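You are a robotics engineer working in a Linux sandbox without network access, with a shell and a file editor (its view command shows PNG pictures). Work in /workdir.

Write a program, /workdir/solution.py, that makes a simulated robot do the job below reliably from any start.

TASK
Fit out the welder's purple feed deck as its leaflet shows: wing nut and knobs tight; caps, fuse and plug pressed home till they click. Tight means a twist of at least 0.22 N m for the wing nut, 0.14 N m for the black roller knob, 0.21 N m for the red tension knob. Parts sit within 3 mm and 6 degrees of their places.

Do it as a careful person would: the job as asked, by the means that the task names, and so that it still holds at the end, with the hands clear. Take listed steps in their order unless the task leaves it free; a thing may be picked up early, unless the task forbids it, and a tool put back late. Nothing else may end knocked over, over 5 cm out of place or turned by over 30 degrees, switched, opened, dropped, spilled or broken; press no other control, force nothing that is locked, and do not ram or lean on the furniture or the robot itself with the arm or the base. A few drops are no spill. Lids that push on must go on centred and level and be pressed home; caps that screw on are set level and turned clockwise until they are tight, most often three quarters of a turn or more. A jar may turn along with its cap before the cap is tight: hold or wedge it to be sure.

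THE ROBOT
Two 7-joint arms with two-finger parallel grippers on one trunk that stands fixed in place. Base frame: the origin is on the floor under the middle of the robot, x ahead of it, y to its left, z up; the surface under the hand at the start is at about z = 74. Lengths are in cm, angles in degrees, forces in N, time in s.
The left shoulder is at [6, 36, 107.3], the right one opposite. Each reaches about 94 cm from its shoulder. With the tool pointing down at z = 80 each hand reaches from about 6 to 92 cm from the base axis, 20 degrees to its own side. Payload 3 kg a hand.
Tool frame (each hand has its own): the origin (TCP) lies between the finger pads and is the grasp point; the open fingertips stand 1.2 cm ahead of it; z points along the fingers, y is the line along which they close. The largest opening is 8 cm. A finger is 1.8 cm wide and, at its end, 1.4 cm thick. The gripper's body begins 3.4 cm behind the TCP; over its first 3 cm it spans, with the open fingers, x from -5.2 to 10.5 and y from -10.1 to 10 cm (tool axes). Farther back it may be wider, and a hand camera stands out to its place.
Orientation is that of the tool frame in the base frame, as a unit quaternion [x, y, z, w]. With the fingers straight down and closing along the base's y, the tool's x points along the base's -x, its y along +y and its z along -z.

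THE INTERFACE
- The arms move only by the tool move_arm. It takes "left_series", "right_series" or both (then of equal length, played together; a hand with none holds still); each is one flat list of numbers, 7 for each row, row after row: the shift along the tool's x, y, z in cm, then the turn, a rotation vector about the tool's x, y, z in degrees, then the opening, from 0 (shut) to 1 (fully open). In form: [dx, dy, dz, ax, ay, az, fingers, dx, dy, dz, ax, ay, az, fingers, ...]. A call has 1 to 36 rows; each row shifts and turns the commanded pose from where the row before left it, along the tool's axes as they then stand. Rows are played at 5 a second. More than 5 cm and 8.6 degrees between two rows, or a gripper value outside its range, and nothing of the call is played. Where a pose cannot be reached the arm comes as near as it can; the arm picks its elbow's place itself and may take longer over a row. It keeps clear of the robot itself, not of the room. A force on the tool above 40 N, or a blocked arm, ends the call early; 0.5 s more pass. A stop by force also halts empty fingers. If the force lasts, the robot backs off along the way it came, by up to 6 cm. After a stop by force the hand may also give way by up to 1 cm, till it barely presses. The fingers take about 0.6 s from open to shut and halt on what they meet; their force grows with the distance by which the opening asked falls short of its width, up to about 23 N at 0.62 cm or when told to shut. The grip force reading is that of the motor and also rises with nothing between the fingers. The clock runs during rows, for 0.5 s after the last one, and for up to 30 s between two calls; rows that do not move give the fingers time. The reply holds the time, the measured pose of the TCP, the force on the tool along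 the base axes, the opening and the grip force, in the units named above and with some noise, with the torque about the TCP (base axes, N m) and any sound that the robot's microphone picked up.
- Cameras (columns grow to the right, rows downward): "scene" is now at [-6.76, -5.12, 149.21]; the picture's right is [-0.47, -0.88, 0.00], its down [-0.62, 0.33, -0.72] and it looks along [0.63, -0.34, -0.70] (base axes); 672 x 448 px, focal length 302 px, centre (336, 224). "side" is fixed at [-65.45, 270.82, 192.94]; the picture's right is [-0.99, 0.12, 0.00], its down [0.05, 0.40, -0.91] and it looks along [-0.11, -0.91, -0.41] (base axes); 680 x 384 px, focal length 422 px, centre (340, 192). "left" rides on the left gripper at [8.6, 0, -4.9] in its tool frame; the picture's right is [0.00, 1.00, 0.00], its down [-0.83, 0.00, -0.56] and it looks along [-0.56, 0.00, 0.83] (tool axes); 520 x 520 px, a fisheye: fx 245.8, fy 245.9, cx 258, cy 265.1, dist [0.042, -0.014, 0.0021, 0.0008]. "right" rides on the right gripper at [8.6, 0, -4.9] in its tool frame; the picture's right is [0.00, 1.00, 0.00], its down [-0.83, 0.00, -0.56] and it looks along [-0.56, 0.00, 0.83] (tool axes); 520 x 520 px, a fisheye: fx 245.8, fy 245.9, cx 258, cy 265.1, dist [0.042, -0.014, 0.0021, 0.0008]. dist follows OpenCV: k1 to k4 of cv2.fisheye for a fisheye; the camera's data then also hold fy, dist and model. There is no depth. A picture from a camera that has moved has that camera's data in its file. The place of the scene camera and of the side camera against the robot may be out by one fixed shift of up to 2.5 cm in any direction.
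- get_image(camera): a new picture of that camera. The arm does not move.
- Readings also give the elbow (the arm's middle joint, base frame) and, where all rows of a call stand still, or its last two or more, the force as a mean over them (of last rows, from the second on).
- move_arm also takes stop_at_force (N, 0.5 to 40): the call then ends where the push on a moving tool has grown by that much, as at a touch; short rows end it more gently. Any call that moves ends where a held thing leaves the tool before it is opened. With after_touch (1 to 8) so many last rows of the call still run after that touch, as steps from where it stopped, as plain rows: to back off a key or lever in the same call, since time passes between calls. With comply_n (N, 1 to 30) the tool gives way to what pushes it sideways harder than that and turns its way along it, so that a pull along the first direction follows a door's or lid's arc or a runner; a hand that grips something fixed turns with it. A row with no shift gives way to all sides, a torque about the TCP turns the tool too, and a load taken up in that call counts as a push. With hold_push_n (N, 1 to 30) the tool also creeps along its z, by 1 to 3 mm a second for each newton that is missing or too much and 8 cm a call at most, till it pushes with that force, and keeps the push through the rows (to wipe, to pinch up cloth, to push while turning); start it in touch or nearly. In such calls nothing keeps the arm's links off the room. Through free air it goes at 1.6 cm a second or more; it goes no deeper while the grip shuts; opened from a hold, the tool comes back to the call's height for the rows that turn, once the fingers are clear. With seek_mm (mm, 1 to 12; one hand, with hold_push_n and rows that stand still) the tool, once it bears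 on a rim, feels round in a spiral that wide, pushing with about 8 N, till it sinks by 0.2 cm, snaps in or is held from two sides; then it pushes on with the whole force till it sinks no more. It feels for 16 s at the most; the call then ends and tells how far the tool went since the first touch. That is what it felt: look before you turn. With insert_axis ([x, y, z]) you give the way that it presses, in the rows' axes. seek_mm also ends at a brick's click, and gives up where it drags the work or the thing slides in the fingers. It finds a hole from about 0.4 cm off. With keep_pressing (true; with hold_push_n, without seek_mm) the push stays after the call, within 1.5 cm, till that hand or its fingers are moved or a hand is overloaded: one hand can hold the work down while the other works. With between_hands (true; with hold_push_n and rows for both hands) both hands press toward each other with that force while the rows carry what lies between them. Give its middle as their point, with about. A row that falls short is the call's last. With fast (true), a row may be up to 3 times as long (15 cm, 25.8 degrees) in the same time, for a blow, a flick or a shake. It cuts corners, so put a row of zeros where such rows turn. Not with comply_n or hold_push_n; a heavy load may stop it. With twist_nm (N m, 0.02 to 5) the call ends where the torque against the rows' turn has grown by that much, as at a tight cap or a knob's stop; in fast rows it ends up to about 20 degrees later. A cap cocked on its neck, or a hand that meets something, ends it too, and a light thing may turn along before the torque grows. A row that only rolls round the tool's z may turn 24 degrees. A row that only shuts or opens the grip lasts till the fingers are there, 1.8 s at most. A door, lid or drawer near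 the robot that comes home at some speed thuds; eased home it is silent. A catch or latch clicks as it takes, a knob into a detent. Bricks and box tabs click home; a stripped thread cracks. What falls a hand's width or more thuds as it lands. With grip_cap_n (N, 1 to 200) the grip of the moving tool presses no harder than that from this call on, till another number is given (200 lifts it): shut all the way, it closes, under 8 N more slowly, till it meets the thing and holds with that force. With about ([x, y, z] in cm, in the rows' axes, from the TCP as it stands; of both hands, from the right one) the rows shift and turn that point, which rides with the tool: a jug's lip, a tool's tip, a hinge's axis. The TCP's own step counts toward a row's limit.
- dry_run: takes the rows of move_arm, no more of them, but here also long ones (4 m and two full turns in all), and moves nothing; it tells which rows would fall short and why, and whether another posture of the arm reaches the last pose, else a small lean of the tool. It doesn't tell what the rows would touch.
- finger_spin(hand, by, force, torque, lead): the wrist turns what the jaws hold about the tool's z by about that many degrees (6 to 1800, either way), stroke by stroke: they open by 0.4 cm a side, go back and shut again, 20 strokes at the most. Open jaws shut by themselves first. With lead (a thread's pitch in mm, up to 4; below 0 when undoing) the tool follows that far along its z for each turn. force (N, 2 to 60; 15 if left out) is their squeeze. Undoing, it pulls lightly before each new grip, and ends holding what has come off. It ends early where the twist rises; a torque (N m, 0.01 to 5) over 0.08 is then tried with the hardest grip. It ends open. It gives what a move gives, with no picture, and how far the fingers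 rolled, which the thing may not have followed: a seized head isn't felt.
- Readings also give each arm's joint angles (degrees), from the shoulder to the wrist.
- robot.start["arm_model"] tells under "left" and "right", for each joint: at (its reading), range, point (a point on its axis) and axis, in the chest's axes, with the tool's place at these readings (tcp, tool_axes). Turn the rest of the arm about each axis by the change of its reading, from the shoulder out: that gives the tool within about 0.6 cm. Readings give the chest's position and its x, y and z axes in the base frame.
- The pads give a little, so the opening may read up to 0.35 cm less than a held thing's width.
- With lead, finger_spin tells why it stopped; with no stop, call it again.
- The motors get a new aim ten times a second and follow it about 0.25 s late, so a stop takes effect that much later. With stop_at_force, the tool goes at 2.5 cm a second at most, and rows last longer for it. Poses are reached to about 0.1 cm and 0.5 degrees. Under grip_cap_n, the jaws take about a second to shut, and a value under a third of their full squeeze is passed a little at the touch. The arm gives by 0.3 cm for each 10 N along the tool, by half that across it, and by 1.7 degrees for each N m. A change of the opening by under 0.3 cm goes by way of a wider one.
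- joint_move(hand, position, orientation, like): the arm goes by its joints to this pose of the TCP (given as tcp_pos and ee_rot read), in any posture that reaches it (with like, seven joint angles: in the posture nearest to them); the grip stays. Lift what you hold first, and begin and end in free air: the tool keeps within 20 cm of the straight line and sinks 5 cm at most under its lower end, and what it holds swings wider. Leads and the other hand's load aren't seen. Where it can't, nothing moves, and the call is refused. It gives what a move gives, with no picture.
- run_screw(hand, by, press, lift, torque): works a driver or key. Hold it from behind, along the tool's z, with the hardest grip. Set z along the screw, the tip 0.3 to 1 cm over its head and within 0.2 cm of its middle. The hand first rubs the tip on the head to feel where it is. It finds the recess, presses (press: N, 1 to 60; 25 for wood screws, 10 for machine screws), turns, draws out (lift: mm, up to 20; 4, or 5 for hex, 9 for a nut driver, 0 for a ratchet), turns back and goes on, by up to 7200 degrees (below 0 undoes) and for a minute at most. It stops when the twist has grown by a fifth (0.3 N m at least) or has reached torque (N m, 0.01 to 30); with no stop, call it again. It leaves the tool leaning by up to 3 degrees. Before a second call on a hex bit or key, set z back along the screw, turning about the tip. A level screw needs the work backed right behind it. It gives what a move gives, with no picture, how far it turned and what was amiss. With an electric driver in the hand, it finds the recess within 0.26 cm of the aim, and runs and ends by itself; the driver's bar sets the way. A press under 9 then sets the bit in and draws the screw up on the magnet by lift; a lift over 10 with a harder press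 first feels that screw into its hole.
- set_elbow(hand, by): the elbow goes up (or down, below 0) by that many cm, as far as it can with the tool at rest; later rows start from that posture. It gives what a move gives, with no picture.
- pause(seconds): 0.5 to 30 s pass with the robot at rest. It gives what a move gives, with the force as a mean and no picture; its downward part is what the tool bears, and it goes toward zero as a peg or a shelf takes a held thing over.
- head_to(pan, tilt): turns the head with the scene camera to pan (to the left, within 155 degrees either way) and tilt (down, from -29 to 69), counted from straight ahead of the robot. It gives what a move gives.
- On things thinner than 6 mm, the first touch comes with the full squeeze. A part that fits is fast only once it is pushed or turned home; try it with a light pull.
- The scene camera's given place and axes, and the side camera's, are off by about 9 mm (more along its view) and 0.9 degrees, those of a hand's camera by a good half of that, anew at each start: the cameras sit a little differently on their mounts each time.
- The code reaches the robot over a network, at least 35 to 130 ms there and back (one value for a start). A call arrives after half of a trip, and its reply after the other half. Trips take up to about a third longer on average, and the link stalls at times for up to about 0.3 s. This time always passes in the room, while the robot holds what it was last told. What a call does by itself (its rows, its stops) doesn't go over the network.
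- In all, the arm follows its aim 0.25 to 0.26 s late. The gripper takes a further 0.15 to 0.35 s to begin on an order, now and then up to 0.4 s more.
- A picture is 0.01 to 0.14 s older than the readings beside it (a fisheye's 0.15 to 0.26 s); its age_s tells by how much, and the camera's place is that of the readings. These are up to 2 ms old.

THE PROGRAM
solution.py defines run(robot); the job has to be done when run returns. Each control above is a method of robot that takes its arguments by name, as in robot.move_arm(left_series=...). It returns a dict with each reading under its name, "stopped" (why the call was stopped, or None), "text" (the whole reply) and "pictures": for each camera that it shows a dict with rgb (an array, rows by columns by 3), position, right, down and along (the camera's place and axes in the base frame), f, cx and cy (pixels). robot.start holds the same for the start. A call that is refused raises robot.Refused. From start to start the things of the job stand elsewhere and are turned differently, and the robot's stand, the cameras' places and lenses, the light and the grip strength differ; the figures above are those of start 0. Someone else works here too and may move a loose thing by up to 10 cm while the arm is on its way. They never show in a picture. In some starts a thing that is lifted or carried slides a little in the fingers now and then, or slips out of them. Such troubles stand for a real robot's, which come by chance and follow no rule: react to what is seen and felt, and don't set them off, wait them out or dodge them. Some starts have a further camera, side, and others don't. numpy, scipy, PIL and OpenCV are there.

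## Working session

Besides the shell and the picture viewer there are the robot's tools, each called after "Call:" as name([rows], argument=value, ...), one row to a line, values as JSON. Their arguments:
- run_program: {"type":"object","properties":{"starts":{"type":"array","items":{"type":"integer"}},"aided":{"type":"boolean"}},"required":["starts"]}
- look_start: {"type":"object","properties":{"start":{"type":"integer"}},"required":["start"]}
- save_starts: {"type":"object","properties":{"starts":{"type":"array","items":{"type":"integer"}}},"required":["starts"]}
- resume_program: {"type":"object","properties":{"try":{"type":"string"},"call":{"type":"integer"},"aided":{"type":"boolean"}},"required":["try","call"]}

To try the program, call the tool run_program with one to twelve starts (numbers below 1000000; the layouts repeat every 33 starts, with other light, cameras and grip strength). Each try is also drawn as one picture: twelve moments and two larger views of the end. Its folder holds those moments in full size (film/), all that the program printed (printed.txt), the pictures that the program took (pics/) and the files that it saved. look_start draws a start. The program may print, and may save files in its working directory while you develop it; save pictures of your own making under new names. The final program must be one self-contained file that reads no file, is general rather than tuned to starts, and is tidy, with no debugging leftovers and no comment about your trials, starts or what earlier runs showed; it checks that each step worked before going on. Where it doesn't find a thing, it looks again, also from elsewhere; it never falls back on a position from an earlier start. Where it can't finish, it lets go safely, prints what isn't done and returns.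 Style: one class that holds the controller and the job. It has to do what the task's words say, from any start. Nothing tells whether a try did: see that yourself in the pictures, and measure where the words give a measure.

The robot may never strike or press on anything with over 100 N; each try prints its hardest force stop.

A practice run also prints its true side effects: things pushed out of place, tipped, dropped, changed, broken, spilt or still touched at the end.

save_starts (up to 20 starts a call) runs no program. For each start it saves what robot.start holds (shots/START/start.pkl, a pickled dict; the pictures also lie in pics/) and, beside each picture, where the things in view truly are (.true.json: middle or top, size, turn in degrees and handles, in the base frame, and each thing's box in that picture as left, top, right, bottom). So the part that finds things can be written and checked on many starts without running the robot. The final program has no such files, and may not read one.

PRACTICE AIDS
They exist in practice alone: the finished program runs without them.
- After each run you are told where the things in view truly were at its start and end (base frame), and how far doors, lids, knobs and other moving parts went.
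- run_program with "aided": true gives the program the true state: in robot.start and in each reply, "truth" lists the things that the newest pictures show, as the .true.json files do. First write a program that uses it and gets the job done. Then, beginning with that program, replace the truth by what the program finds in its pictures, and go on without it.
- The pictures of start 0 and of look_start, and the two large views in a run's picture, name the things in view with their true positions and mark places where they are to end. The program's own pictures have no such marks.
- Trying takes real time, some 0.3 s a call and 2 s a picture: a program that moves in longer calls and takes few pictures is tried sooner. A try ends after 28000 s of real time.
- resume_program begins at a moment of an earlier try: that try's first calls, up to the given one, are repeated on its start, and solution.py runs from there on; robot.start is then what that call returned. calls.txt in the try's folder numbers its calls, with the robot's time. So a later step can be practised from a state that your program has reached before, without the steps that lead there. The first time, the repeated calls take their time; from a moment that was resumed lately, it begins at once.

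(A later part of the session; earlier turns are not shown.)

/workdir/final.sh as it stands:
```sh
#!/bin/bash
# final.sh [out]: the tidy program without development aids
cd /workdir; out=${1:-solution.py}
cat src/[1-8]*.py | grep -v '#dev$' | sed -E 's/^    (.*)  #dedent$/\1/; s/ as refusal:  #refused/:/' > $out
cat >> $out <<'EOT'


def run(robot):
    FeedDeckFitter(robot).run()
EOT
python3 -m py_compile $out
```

```bash
cd /workdir && ./final.sh && wc solution.py && sed -n 1,560p solution.py
```

```text
  2325  14944 126332 solution.py
import itertools
import re

import cv2
import numpy as np
from scipy import ndimage
from scipy.spatial import ConvexHull
from scipy.spatial.transform import Rotation

# Lengths are in cm, angles in degrees, forces in N. A pose is a 4 x 4 matrix.

UP = np.array([0.0, 0.0, 1.0])


def unit(v):
    v = np.asarray(v, float)
    return v / np.maximum(np.linalg.norm(v, axis=-1, keepdims=True), 1e-12)


def shift(x=0.0, y=0.0, z=0.0):
    pose = np.eye(4)
    pose[:3, 3] = x, y, z
    return pose


def turn(x=0.0, y=0.0, z=0.0):
    """Pose that turns by a rotation vector."""
    pose = np.eye(4)
    pose[:3, :3] = cv2.Rodrigues(np.radians([float(x), float(y), float(z)]))[0]
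    return pose


def nudge(six):
    return shift(*six[:3]) @ turn(*six[3:])


def turn_at(point, x=0.0, y=0.0, z=0.0):
    return shift(*point) @ turn(x, y, z) @ shift(*-np.asarray(point))


def inverse(pose):
    out = np.eye(4)
    out[:3, :3] = pose[:3, :3].T
    out[:3, 3] = -pose[:3, :3].T @ pose[:3, 3]
    return out


def carry(pose, points):
    return np.asarray(points, float) @ pose[:3, :3].T + pose[:3, 3]


def rotation_vector(pose):
    return Rotation.from_matrix(pose[:3, :3]).as_rotvec(degrees=True)


def blend(a, b, share):
    """Pose on the straight way from a to b."""
    pose = a @ turn(*(share * rotation_vector(inverse(a) @ b)))
    pose[:3, 3] += share * (b[:3, 3] - a[:3, 3])
    return pose


def gap(a, b):
    """Distance and angle between two poses."""
    return np.linalg.norm(a[:3, 3] - b[:3, 3]), np.linalg.norm(rotation_vector(inverse(a) @ b))


def yaw_of(pose):
    return np.degrees(np.arctan2(pose[1, 0], pose[0, 0]))


def tilt_of(pose):
    return np.degrees(np.arccos(np.clip(pose[2, 2], -1, 1)))


def wrap(angle, period=360.0):
    return (angle + period / 2) % period - period / 2


# ---- Fisheye camera. A view holds a picture, its lens and the camera's pose. ----

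def lens_factor(lens, theta):
    k, square = lens["dist"], theta * theta
    return 1 + square * (k[0] + square * (k[1] + square * (k[2] + square * k[3])))


def project(lens, camera, points):
    q = carry(inverse(camera), points)
    radius = np.maximum(np.hypot(q[..., 0], q[..., 1]), 1e-9)
    theta = np.arctan2(radius, q[..., 2])
    scale = theta * lens_factor(lens, np.minimum(theta, 1.6)) / radius
    return q[..., :2] * scale[..., None] * lens["focal"] + lens["centre"]


def rays(lens, camera, pixels):
    flat = (np.asarray(pixels, float) - lens["centre"]) / lens["focal"]
    radius = np.maximum(np.linalg.norm(flat, axis=-1), 1e-9)
    theta = radius
    for _ in range(6):
        theta = radius / lens_factor(lens, theta)
    local = np.concatenate([flat * (np.sin(theta) / radius)[..., None], np.cos(theta)[..., None]], -1)
    return local @ camera[:3, :3].T


def sample(image, pixels):
    """Interpolated values of an image at an array of pixel places."""
    flat = np.asarray(pixels, np.float32).reshape(-1, 2)
    padded = np.zeros((len(flat) // 256 + 1, 256, 2), np.float32)
    padded.reshape(-1, 2)[:len(flat)] = flat
    values = cv2.remap(image, padded, None, cv2.INTER_LINEAR)
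    return values.reshape(-1, *image.shape[2:])[:len(flat)].reshape(*np.shape(pixels)[:-1], *image.shape[2:])


# ---- Shapes. A thing is a list of solids: convex outlines drawn up along their own z. ----

def circle(radius, x=0.0, y=0.0):
    angles = np.arange(24) * np.pi / 12
    return np.c_[x + radius * np.cos(angles), y + radius * np.sin(angles)]


def rectangle(length, width, x=0.0, y=0.0):
    return np.array([[1, 1], [-1, 1], [-1, -1], [1, -1]]) * [length / 2, width / 2] + [x, y]


def is_round(outline):
    return len(outline) == 24


def side_planes(outline):
    along = unit(np.roll(outline, -1, 0) - outline)
    normals = np.c_[along[:, 1], -along[:, 0], np.zeros(len(outline))]
    return normals, (normals[:, :2] * outline).sum(1)


def line_samples(a, b, spacing):
    a, b = np.asarray(a, float), np.asarray(b, float)
    count = max(1, int(np.linalg.norm(b - a) / spacing))
    shares = (np.arange(count)[:, None] + 0.75) / (count + 0.5)
    return np.c_[a + shares * (b - a), np.tile(unit(b - a), (count, 1))]


def loop_samples(outline, z, spacing):
    if is_round(outline):
        centre = outline.mean(0)
        radius = np.linalg.norm(outline[0] - centre)
        angles = np.linspace(0, 2 * np.pi, max(12, int(2 * np.pi * radius / spacing)), endpoint=False)
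        cos, sin = np.cos(angles), np.sin(angles)
        return np.c_[centre[0] + radius * cos, centre[1] + radius * sin, 0 * cos + z, -sin, cos, 0 * cos]
    return np.vstack([line_samples([*a, z], [*b, z], spacing) for a, b in zip(outline, np.roll(outline, -1, 0))])


def solid(outline, low, high, holes=(), frame=np.eye(4), drawn="top foot sides", spacing=0.15):
    """A prism with through holes; drawn names the edges that a picture shows."""
    outline = np.asarray(outline, float)
    edges = [np.zeros((0, 6))]
    if "top" in drawn:
        edges += [loop_samples(loop, high, spacing) for loop in (outline, *holes)]
    if "foot" in drawn:
        edges.append(loop_samples(outline, low, spacing))
    if "sides" in drawn and not is_round(outline):
        edges += [line_samples([*corner, low], [*corner, high], spacing) for corner in outline]
    edges = np.vstack(edges)
    normals, offsets = side_planes(outline)
    corners = np.vstack([np.c_[outline, np.full(len(outline), z)] for z in (low, high)])
    return {"outline": outline, "low": low, "high": high, "frame": frame, "back": inverse(frame), "spacing": spacing,
            "planes": (np.vstack([normals, UP, -UP]), np.r_[offsets, high, -low]),
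            "holes": [side_planes(hole) for hole in holes], "corners": carry(frame, corners),
            "middle": carry(frame, corners.mean(0)), "size": np.linalg.norm(corners - corners.mean(0), axis=1).max() + 0.2,
            "flanks": "sides" in drawn and is_round(outline),
            "edges": np.c_[carry(frame, edges[:, :3]), edges[:, 3:] @ frame[:3, :3].T]}


def crossing(planes, eye, directions, margin):
    """Where rays from the eye enter and leave a convex region, in lengths of their directions."""
    normals, offsets = planes
    rate = directions @ normals.T
    reach = (offsets + margin - normals @ eye) / np.where(np.abs(rate) < 1e-9, 1e-9, rate)
    return np.where(rate <= -1e-9, reach, -np.inf).max(1), np.where(rate > -1e-9, reach, np.inf).min(1)


def hidden(solids, pose, eye, points, margin=-0.015):
    """Which points the thing at this pose hides from the eye."""
    result = np.zeros(len(points), bool)
    back = inverse(pose)
    eye, directions = carry(back, eye), (points - eye) @ pose[:3, :3]
    squares = np.einsum("ij,ij->i", directions, directions)
    for piece in solids:
        toward = piece["middle"] - eye
        outside = toward @ toward - piece["size"] ** 2
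        near = np.flatnonzero(directions @ toward > np.sqrt(outside * squares) if outside > 0 else ~result)
        if len(near):
            origin, local = carry(piece["back"], eye), directions[near] @ piece["frame"][:3, :3]
            enter, leave = crossing(piece["planes"], origin, local, margin)
            enter, leave = np.maximum(enter, 0), np.minimum(leave, 1)
            blocked = enter < leave
            for hole in piece["holes"]:
                hole_in, hole_out = crossing(hole, origin, local, -margin)
                blocked &= ~((hole_in <= enter) & (hole_out >= leave))
            result[near] |= blocked
    return result


def visible_edges(solids, pose, eye):
    """Points and tangents, in the thing's own frame, of the edges that the eye sees."""
    local_eye = carry(inverse(pose), eye)
    edges = [piece["edges"] for piece in solids]
    for piece in solids:
        if piece["flanks"]:
            centre = piece["outline"].mean(0)
            radius = np.linalg.norm(piece["outline"][0] - centre)
            toward = carry(piece["back"], local_eye)[:2] - centre
            if np.linalg.norm(toward) > 1.05 * radius:
                spread = np.arccos(radius / np.linalg.norm(toward))
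                for angle in np.arctan2(toward[1], toward[0]) + np.array([spread, -spread]):
                    foot = centre + radius * np.array([np.cos(angle), np.sin(angle)])
                    ends = carry(piece["frame"], [[*foot, piece["low"]], [*foot, piece["high"]]])
                    edges.append(line_samples(*ends, piece["spacing"]))
    edges = np.vstack(edges)
    return edges[~hidden(solids, np.eye(4), local_eye, edges[:, :3])]


def clearance(solids, pose, points):
    """Distance of each point from the thing; negative inside it, a little short near corners."""
    back = inverse(pose)
    nearest = np.full(len(points), np.inf)
    for piece in solids:
        normals, offsets = piece["planes"]
        out = carry(piece["back"] @ back, points) @ normals.T - offsets
        side, ends = out[:, :-2].max(1), out[:, -2:].max(1)
        nearest = np.minimum(nearest, np.where((side > 0) & (ends > 0), np.hypot(side, ends), np.maximum(side, ends)))
    return nearest


# ---- The robot's body, as points that each keep a distance from other things. ----

HANDS = ("right", "left")
SIDE = {"left": 1.0, "right": -1.0}
OTHER = {"left": "right", "right": "left"}
PARKING = {"left": [(35, 42, 108), (42, 36, 108)], "right": [(35, -37, 112), (40, -30, 112)]}
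FINGERS_DOWN = np.diag([-1.0, 1.0, -1.0, 1.0])
FULL_OPENING = 8.0
FINGERTIP = 1.2
CAMERA = np.array([8.6, 0.0, -4.9])
HOVER = 4.0
LIFT = 3.0
WITHDRAWAL = 4.2
FORK = 5.0
REACH = 81.0
STROKE = 180
ARM_MARGIN = 2.5
ASTRAY = "it did not go as planned"
EASY_JOINTS = np.array([[-130, -95, -110, 30, -105, 10, -360], [130, 95, 110, 160, 105, 175, 360]])

# Ever wider choices of grasp: the step of yaw round a round part, the leans, the shifts aside, the skews and the rolls.
GRASP_RANGES = ((15, range(-50, 31, 10), (0, 0.5, -0.5), (0,), (0,)),
                (7.5, range(-55, 36, 5), (0, 0.4, -0.4, 0.7, -0.7), range(-40, 41, 10), (0,)),
                (15, range(-45, 31, 15), (0, 0.5, -0.5), range(-40, 41, 20), (-30, -22, -15, 15, 22, 30)))

# The leans and rolls with which the fingertips may push a part, the slightest first.
SLANTS = sorted(itertools.product((0, 15, -15, 30, -30, -36, -42), (0, 12, -12, 24, -24)), key=lambda slant: np.hypot(*slant))


def tool_pose(position, yaw=0.0, lean=0.0):
    """Tool looking along the yaw, fingers down; a lean swings the fingertips forward."""
    return shift(*position) @ turn(z=yaw) @ turn(y=-lean) @ FINGERS_DOWN


def facing(point, seen_at, yaw=0.0, lean=0.0):
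    """Tool pose in which the point has the tool coordinates seen_at."""
    return tool_pose(point, yaw, lean) @ shift(*-np.asarray(seen_at, float))


def split_turn(pose):
    """A tool's orientation as a tip about a level axis after a yaw."""
    down = -pose[:3, 2]
    axis = np.cross(UP, down)
    tip = unit(axis) * np.degrees(np.arctan2(np.linalg.norm(axis), down[2]))
    return tip, yaw_of(turn(*-tip) @ pose @ FINGERS_DOWN)


def grid(xs, ys, zs, keep):
    return np.array([[x, y, z, keep] for x in xs for y in ys for z in zs], float)


def finger_points():
    """One finger; y counts outward from the face of its pad."""
    rings = []
    for z in np.r_[1.2, 0.8, 0.35, -0.1, -0.5, -1.05, -1.6, -2.2, -2.8]:
        slant = np.clip((-0.5 - z) / 1.7, 0, 1)
        ring = grid(np.linspace(-1, 1, 5) * (0.9 + 0.15 * slant),
                    np.linspace(0.9 * slant, 1.4 + 1.2 * slant, 4), [z], 0.05 + 0.1 * slant)
        rim = np.ones((5, 4), bool)
        rim[1:-1, 1:-1] = z == 1.2
        rings.append(ring[rim.ravel()])
    return np.vstack(rings)


FINGER = finger_points()
PALM = np.vstack([
    grid([-1.9, -0.65, 0.65, 1.9], np.linspace(-9.4, 9.4, 19), [-3.6], 0.25),
    grid([-1.9, 1.9], np.linspace(-9.7, 9.7, 13), [-4.8, -6.5, -9.0], 0.5),
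    grid([-5.3], np.linspace(-2.2, 2.2, 5), [-4.85, -6.0, -7.2], 0.15),
    grid([-3.6], [-2.0, 0.0, 2.0], [-4.2], 0.35),
    grid([9.6], [-1.3, 0.0, 1.3], [-5.0], 0.12),
    grid([7.3], [-1.2, 0.0, 1.2], [-5.5], 0.4),
    grid([10.4], [-1.2, 0.0, 1.2], [-6.5], 0.3),
    grid([5.0, 8.8], [0.0], [-7.7], 1.4),
    grid([0.0], [0.0], [-12.5, -16.0, -20.0, -23.5], 5.4),
    grid([0.0], [-7.5, 7.5], [-12.0], 3.0)])

# Balls round the links: the joint that moves it last, the joint it lies at, its offset with the arm
# stretched upright (forward, toward the other arm, up), and its radius.
ARM_BALLS = (
    (1, 1, (0, 0, 12), 7.5), (2, 2, (0, 0, -10), 7.5), (2, 2, (2, 0, -2), 7.5),
    (2, 3, (0, 6, 0), 8.0), (3, 3, (0, -6, 0), 8.0), (3, 3, (-8, 0, 9), 7.6), (4, 4, (0, 0, -22), 6.8),
    (4, 4, (0, 6, -14), 5.5), (4, 4, (0, 8, -7), 5.2), (4, 4, (0, 8, 0), 6.0), (5, 5, (0, 0, 0), 6.6))

HAND_BALLS = np.vstack([grid([0.0], [-7.0, 0.0, 7.0], [-6.0, -18.0], 7.0), [[9.0, 0.0, -6.0, 4.0], [0.0, 0.0, 0.0, 8.0]]])

GRIPPER_SOLIDS = [solid(rectangle(4.6, 21.0), -10.0, -3.2, drawn="")]
FINGER_SOLIDS = [solid(rectangle(1.9, 1.55, y=0.68), -0.55, 1.25, drawn=""),
                 solid([[-0.5, 0.4], [-0.5, 1.5], [-2.2, 2.75], [-3.4, 2.75], [-3.4, 0.7], [-2.1, 0.7]],
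                       -1.1, 1.1, frame=turn(y=-90), drawn="")]


def placed(pose, points):
    return np.c_[carry(pose, points[:, :3]), points[:, 3]]


def hand_points(opening):
    finger = FINGER + [0, opening / 2, 0, 0]
    return np.vstack([finger, finger * [1, -1, 1, 1], PALM])


def read_chain(model, chest, side):
    """An arm's joints with all readings at zero, in the base frame."""
    chain = {"axes": unit(np.array(model["axis"]) @ chest[:3, :3].T), "points": carry(chest, model["point"]),
             "range": np.array(model["range"], float), "tool": chest @ shift(*model["tcp"])}
    chain["tool"][:3, :3] = Rotation.from_matrix(chest[:3, :3] @ np.array(model["tool_axes"]).T).as_matrix()
    _, chain["points"], chain["axes"], chain["tool"] = forward(chain, -np.array(model["at"]))
    chain["links"] = np.array([ball[0] for ball in ARM_BALLS])
    chain["balls"] = np.array([[*(chain["points"][at] + np.multiply(offset, [1, -side, 1])), 1.0]
                               for _, at, offset, _ in ARM_BALLS])
    return chain


def forward(chain, joints):
    """The links' displacements, the joints' points and axes, and the tool's pose."""
    steps = np.tile(np.eye(4), (7, 1, 1))
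    steps[:, :3, :3] = Rotation.from_rotvec(chain["axes"] * np.radians(joints)[:, None]).as_matrix()
    steps[:, :3, 3] = chain["points"] - np.einsum("nij,nj->ni", steps[:, :3, :3], chain["points"])
    for index in range(1, 7):
        steps[index] = steps[index - 1] @ steps[index]
    points = np.einsum("nij,nj->ni", steps[:, :3, :3], chain["points"]) + steps[:, :3, 3]
    return steps, points, np.einsum("nij,nj->ni", steps[:, :3, :3], chain["axes"]), steps[6] @ chain["tool"]


def wrist_reach(chain, pose):
    """Where the wrist lies from the shoulder when the tool has this pose."""
    return pose[:3, 3] - 20 * pose[:3, 2] - chain["points"][0]


def too_far(chain, pose):
    return np.linalg.norm(wrist_reach(chain, pose)) > REACH


def bearing_of(chain, pose):
    reach = wrist_reach(chain, pose)
    return np.degrees(np.arctan2(reach[1], reach[0]))


def arm_points(chain, joints):
    centres = np.einsum("nij,nj->ni", forward(chain, joints)[0][chain["links"]], chain["balls"])
    return np.c_[centres[:, :3], [ball[3] for ball in ARM_BALLS]]


def strain(joints):
    """By how many degrees a posture lies outside those in which the arm follows its rows without swinging its elbow."""
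    return max(0.0, (EASY_JOINTS[0] - joints).max(), (joints - EASY_JOINTS[1]).max())


def solve_joints(chain, joints, goal, swivel=None, rounds=8):
    """Joint angles for a tool pose, by the least change or with the elbow swung left by swivel; or None."""
    joints = np.array(joints, float)
    for _ in range(rounds):
        _, points, axes, tool = forward(chain, joints)
        error = np.r_[(goal[:3, 3] - tool[:3, 3]) / 50, cv2.Rodrigues(goal[:3, :3] @ tool[:3, :3].T)[0].ravel()]
        jacobian = np.vstack([np.cross(axes, tool[:3, 3] - points).T / 50, axes.T])
        if swivel is not None:
            line, upper = points[4] - points[0], points[3] - points[0]
            share = upper @ line / (line @ line)
            left = unit(np.cross(UP, line))
            elbow_rate = np.cross(axes, points[3] - points) @ left * (np.arange(7) < 3)
            wrist_rate = np.cross(axes, points[4] - points) @ left * (np.arange(7) < 4)
            wanted = np.linalg.norm(upper - share * line) * np.sin(np.radians(swivel))
            error = np.r_[error, (wanted - upper @ left) / 400]
            jacobian = np.vstack([jacobian, (elbow_rate - share * wrist_rate) / 400])
        if np.abs(error).max() < 5e-4:
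            low, high = chain["range"].T
            return joints if ((joints > low + 4) & (joints < high - 4)).all() and joints[3] > 30 else None
        step = np.degrees(jacobian.T @ np.linalg.solve(jacobian @ jacobian.T + 1e-5 * np.eye(len(error)), error))
        joints += step * min(1.0, 25 / np.abs(step).max())
        joints[3] = max(joints[3], 28.0)
    return None


def way_poses(start, goal, laps=0, step=4.0, angle=7.5):
    """Poses from start (left out) to goal; laps adds whole turns to the change of yaw."""
    (tip_a, yaw_a), (tip_b, yaw_b) = split_turn(start), split_turn(goal)
    swing = wrap(yaw_b - yaw_a) + 360 * laps
    count = int(max(gap(start, goal)[0] / step, (abs(swing) + np.linalg.norm(tip_b - tip_a)) / angle)) + 1
    return [shift(*(start[:3, 3] + share * (goal[:3, 3] - start[:3, 3]))) @ turn(*(tip_a + share * (tip_b - tip_a)))
            @ turn(z=yaw_a + share * swing) @ FINGERS_DOWN for share in np.arange(1, count + 1) / count]


# ---- The things of the job. Each frame has its origin under the thing's middle, z up. ----

TABLE = 74.0
DECK_TOP = 4.0
TABLE_FRONT = -36.5
SPINDLE, PIVOT, STUD, SHAFT = (0.5, 8.2), (2.8, -2.5), (2.8, -12.5), (-1.2, -7.5)
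INLET, OUTLET, FUSE, PLUG = (0.3, -3.6), (0.3, -11.4), (-6.4, -3.8), (-6.4, -10.4)

DECK = [
    solid(rectangle(16.4, 28.4), 0, DECK_TOP, drawn="top", spacing=0.6),
    solid(rectangle(16.8, 28.8), 0, DECK_TOP - 0.3, drawn=""),
    solid(rectangle(8.2, 13.2, 0.5, -7.4), DECK_TOP, 5.2, spacing=0.35,
          holes=[rectangle(1.36, 2.06, *INLET), rectangle(1.36, 2.06, *OUTLET)]),
    solid(rectangle(3.0, 11.4, -6.4, -7.5), DECK_TOP, 5.4, spacing=0.35,
          holes=[rectangle(1.26, 1.66, *FUSE), circle(0.21, -6.4, -9.45), circle(0.21, -6.4, -11.35)]),
    solid(circle(1.5, *SPINDLE), DECK_TOP, 5.8, spacing=0.3),
    solid(circle(0.73, *SPINDLE), 5.8, 12.15, drawn="sides", spacing=0.3),
    solid(circle(0.4, *SPINDLE), 12.15, 13.15, drawn="top sides"),
    solid(circle(0.5, *PIVOT), 5.2, 7.0, drawn="top sides"),
    solid(circle(0.4, *STUD), 5.2, 6.9, drawn="top sides"),
    solid(circle(0.9, *SHAFT), 5.2, 5.95, drawn="top sides"),
    solid(rectangle(1.0, 1.0, *SHAFT), 5.95, 7.05, drawn="top sides"),
    solid(circle(0.28, *SHAFT), 7.05, 7.8, drawn="top sides"),
    *(solid(circle(0.27, x, y), DECK_TOP - 0.1, DECK_TOP + 0.02, drawn="top")
      for x in (-7.4, 7.4) for y in (-13.4, 0.0, 13.4))]

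CRADLE = [
    solid(rectangle(12.4, 15.5), 0, 0.6, drawn="top", spacing=0.4),
    solid(rectangle(1.8, 13.5, -3.4, 0.0), 0.6, 1.3, spacing=0.4),
    *(solid(rectangle(6.0, 0.8, 2.9, y), 0.6, 1.4, drawn="") for y in (-3.7, 2.9)),
    *(solid(circle(0.3, x, y), 0.55, 0.65, drawn="top") for x in (-5.4, 5.4) for y in (-6.95, 6.95))]


def ring(radius, height, bore, low=0.0, **options):
    return solid(circle(radius), low, height, [circle(bore)], **options)


def mouth(radius):
    """The rim of a bore in a part's underside."""
    return solid(circle(radius), 0.0, 0.01, drawn="foot")


def grip(width, z, yaw=0.0, x=0.0, y=0.0, roll=0.0, length=0.0):
    """A place to pinch a part. The fingers close along the y of its frame; length is that of flat faces."""
    return {"width": width, "length": length, "frame": shift(x, y, z) @ turn(z=yaw) @ turn(x=roll)}


def shape(solids, hue, period, tinted=(0,)):
    """A thing to look for. Its tinted solids have the hue; it looks the same after a turn by period (0: round)."""
    corners = np.vstack([piece["corners"] for piece in solids])
    return {"solids": solids, "hue": np.array(hue, np.float32), "tinted": tinted, "period": period, "corners": corners,
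            "height": corners[:, 2].max(), "middle": (corners.min(0) + corners.max(0)) / 2,
            "radius": np.hypot(*corners[:, :2].T).max()}


def part(solids, hue, period, grips, place, seat, entry, fixing="loose", yaw=0.0, torque=0.0, pitch=0.125, clear=0.0,
         two_sided=False, tinted=(0,)):
    """Going onto the deck at place, a part's foot meets the post or socket at the height entry and ends at the height
    seat. One that is screwed on needs the torque, and the fingers pass round it with the opening clear."""
    return dict(shape(solids, hue, period, tinted), grips=grips, seat=shift(*place, seat) @ turn(z=yaw), travel=entry - seat,
                fixing=fixing, torque=torque, pitch=pitch, clear=clear, two_sided=two_sided)


def resting_poses(spec):
    """The poses in which a part can lie on a level surface, its middle over the origin; the upright one first."""
    weights = [cv2.contourArea(np.float32(piece["outline"])) * (piece["high"] - piece["low"]) for piece in spec["solids"]]
    centre = np.average([piece["middle"] for piece in spec["solids"]], 0, weights)
    faces, poses = ConvexHull(spec["corners"]).equations, {}
    for *normal, offset in sorted(faces, key=lambda face: (round(face[2], 2), -face[0])):
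        depth = -np.dot(normal, centre) - offset
        steady = normal[2] < -0.99 or depth < -3.1 * (faces @ [*centre, 1]).max()
        if steady and (faces @ [*(centre + depth * np.array(normal)), 1]).max() < 1e-3:
            slope, bearing = np.degrees([np.arccos(-normal[2]), np.arctan2(normal[1], normal[0])])
            bearing *= 1 < slope < 179 and spec["period"] > 0
            pose = turn(y=slope) @ turn(z=-bearing)
            key = (round((min(slope, 180 - slope) if spec["two_sided"] else slope) / 10),
                   round(abs(wrap(bearing, spec["period"] or 1)) / 45))
            poses.setdefault(key, shift(*-carry(pose, spec["middle"])[:2], -carry(pose, spec["corners"])[:, 2].min()) @ pose)
    return list(poses.values())


def off_upright(spec, pose):
    """By how many degrees a part is from standing as it has to be taken; the spool on its rim."""
    if spec is PARTS["spool"]:
        return abs(tilt_of(pose) - 90)
    return min(tilt_of(pose), 180 - tilt_of(pose)) if spec["two_sided"] else tilt_of(pose)


WING = [[0.75, 0.2], [1.46, 0.48], [2.28, 1.58], [2.1, 2.36], [1.41, 2.34], [0.75, 1.16]]
GUIDE = [solid(rectangle(2.0, 1.3), 0, 3.3), solid(circle(0.3), -1.68, 1.68, frame=shift(z=2.68) @ turn(y=90))]
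GUIDE_GRIPS = [grip(1.3, 2.7, length=2.4), grip(2.0, 1.3, 90), grip(3.36, 2.68, 90)]
PIN = (1.6, -7.5)

GREY = (0.01, -0.01)

# In the order of the leaflet.
PARTS = {
    "brake washer": part([ring(1.98, 0.4, 0.8)], (0.63, 0.08), 0, [grip(4.0, 0.4)], SPINDLE, 5.8, 12.15, two_sided=True),
    "spool": part([solid(circle(4.2), 0.28, 4.12, drawn="sides"),
                   ring(4.95, 0.28, 0.85, spacing=0.3), ring(4.95, 4.4, 0.85, low=4.12, spacing=0.3),
                   *(ring(radius, 4.41, 0.85, low=-0.01, drawn="top foot", spacing=0.3) for radius in (4.0, 2.0))],
                  (-0.31, -0.53), 0, [grip(4.4, 2.2, x=3.2, roll=90)], SPINDLE, 6.2, 12.15, tinted=(1, 2)),
    "spool washer": part([ring(1.78, 0.38, 0.8)], GREY, 0, [grip(3.6, 0.4)], SPINDLE, 10.6, 12.15, two_sided=True),
    "collar": part([ring(1.2, 1.36, 0.8)], GREY, 0, [grip(2.4, 1.05)], SPINDLE, 11.0, 12.15, two_sided=True),
    "wing nut": part([ring(0.83, 1.14, 0.44, low=0.27, drawn="top sides"), solid(circle(1.08), 0, 0.27, drawn="top"),
                      *(solid(WING, -0.24, 0.24, frame=turn(z=angle) @ turn(x=90)) for angle in (0, 180))],
                     GREY, 180, [grip(1.66, 1.27), grip(4.5, 1.7, 90)], SPINDLE, 12.4, 13.15, "screw", torque=0.22, clear=5.6),
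    "drive roller": part([solid(circle(1.5), 0, 1.18, [rectangle(1.07, 1.07)])], GREY, 90,
                         [grip(3.0, 0.85, yaw) for yaw in range(0, 90, 15)], SHAFT, 6.0, 7.05, two_sided=True),
    "black knob": part([ring(1.27, 1.8, 0.32, low=0.55), solid(circle(0.7), 0, 0.55), mouth(0.32)], GREY, 0,
                       [grip(2.6, 1.15)], SHAFT, 7.2, 7.8, "screw", torque=0.14, pitch=0.1),
    "inlet guide": part(GUIDE, (0.03, 0.03), 180, GUIDE_GRIPS, INLET, 4.0, 5.2, yaw=90),
    "outlet guide": part(GUIDE, (0.28, 0.7), 180, GUIDE_GRIPS, OUTLET, 4.0, 5.2, yaw=90),
    "pressure arm": part([solid(rectangle(12.2, 2.0), 0, 1.0, [circle(0.54, -5.0), circle(0.44, 5.0)], spacing=0.25),
                          solid(rectangle(2.38, 1.12, 0, -1.54), 0, 1.0),
                          solid(circle(0.4, 0, -1.2), 1.0, 2.65, drawn="top sides")], GREY, 360,
                         [grip(0.8, 1.85, 90, y=-1.2), grip(3.1, 0.8, y=-0.55, length=2.0),
                          *(grip(2.0, 0.8, x=x, length=2.0) for x in (-3.0, 3.0)),
                          *(grip(0.8, 1.85, yaw, y=-1.2) for yaw in range(-75, 76, 15))], (2.8, -7.5), 5.2, 7.0, yaw=-90),
    "idler bearing": part([ring(1.2, 0.79, 0.43), ring(0.99, 0.8, 0.64, low=0.78, drawn="top")], GREY, 0,
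                          [grip(2.4, 0.8)], PIN, 6.2, 7.9, two_sided=True),
    "green cap": part([solid(circle(0.85), 0, 1.28), mouth(0.53)], (-0.5, 0.47), 0,
                      [grip(1.7, 0.95)], PIVOT, 6.25, 7.0, "click"),
    "yellow cap": part([solid(circle(0.7), 0, 1.28), mouth(0.43)], (0.21, 1.05), 0,
                       [grip(1.4, 0.95)], PIN, 7.05, 7.9, "click"),
    "red knob": part([ring(1.37, 2.6, 0.43, low=0.5), solid(circle(0.8), 0, 0.5), mouth(0.43)], (0.97, 0.11), 0,
                     [grip(2.8, 2.0)], STUD, 6.2, 6.9, "screw", torque=0.21),
    "fuse": part([solid(rectangle(1.6, 1.2), 0, 1.6, drawn=""), solid(rectangle(1.6, 1.2), 0, 2.7),
                  solid(rectangle(1.2, 0.8), 2.7, 2.71, drawn="top")], (0.62, 0.92), 180,
                 [grip(1.2, 2.2, length=1.6), grip(1.6, 2.2, 90, length=1.2)], FUSE, 4.0, 5.4, "click", yaw=90),
    "plug": part([solid(rectangle(3.16, 1.33), 1.3, 3.54),
                  *(solid(circle(0.17, x), 0, 1.3, drawn="foot sides") for x in (-0.95, 0.95))], (-0.67, 0.0), 180,
                 [grip(1.4, 2.6, length=3.2), grip(3.2, 2.6, 90)], PLUG, 4.25, 5.55, "click", yaw=90)}

LEAFLET = [solid(rectangle(32.2, 42.2, 16.1), -0.4, 0, frame=shift(z=0.5) @ turn(y=-57), drawn="top", spacing=1.0),
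           solid([[0, 0], [20, 0], [17.5, 27]], -21.1, 21.1, frame=turn(x=90), drawn="")]
WALL = [solid(rectangle(20, 300, 10), -TABLE, 150, drawn="")]
HOLDER = shape([solid(rectangle(2.8, 4.8), 0, 1.5, [circle(0.26, 0, y) for y in (-0.95, 0.95)])], (0.19, 0.29), 180)


# ---- Seeing. ----

def make_view(picture, tool, opening, mount, offset=np.zeros(3)):
    nominal = shift(*picture["position"] + offset)
    nominal[:3, :3] = Rotation.from_matrix(np.array([picture[axis] for axis in ("right", "down", "along")]).T).as_matrix()
```

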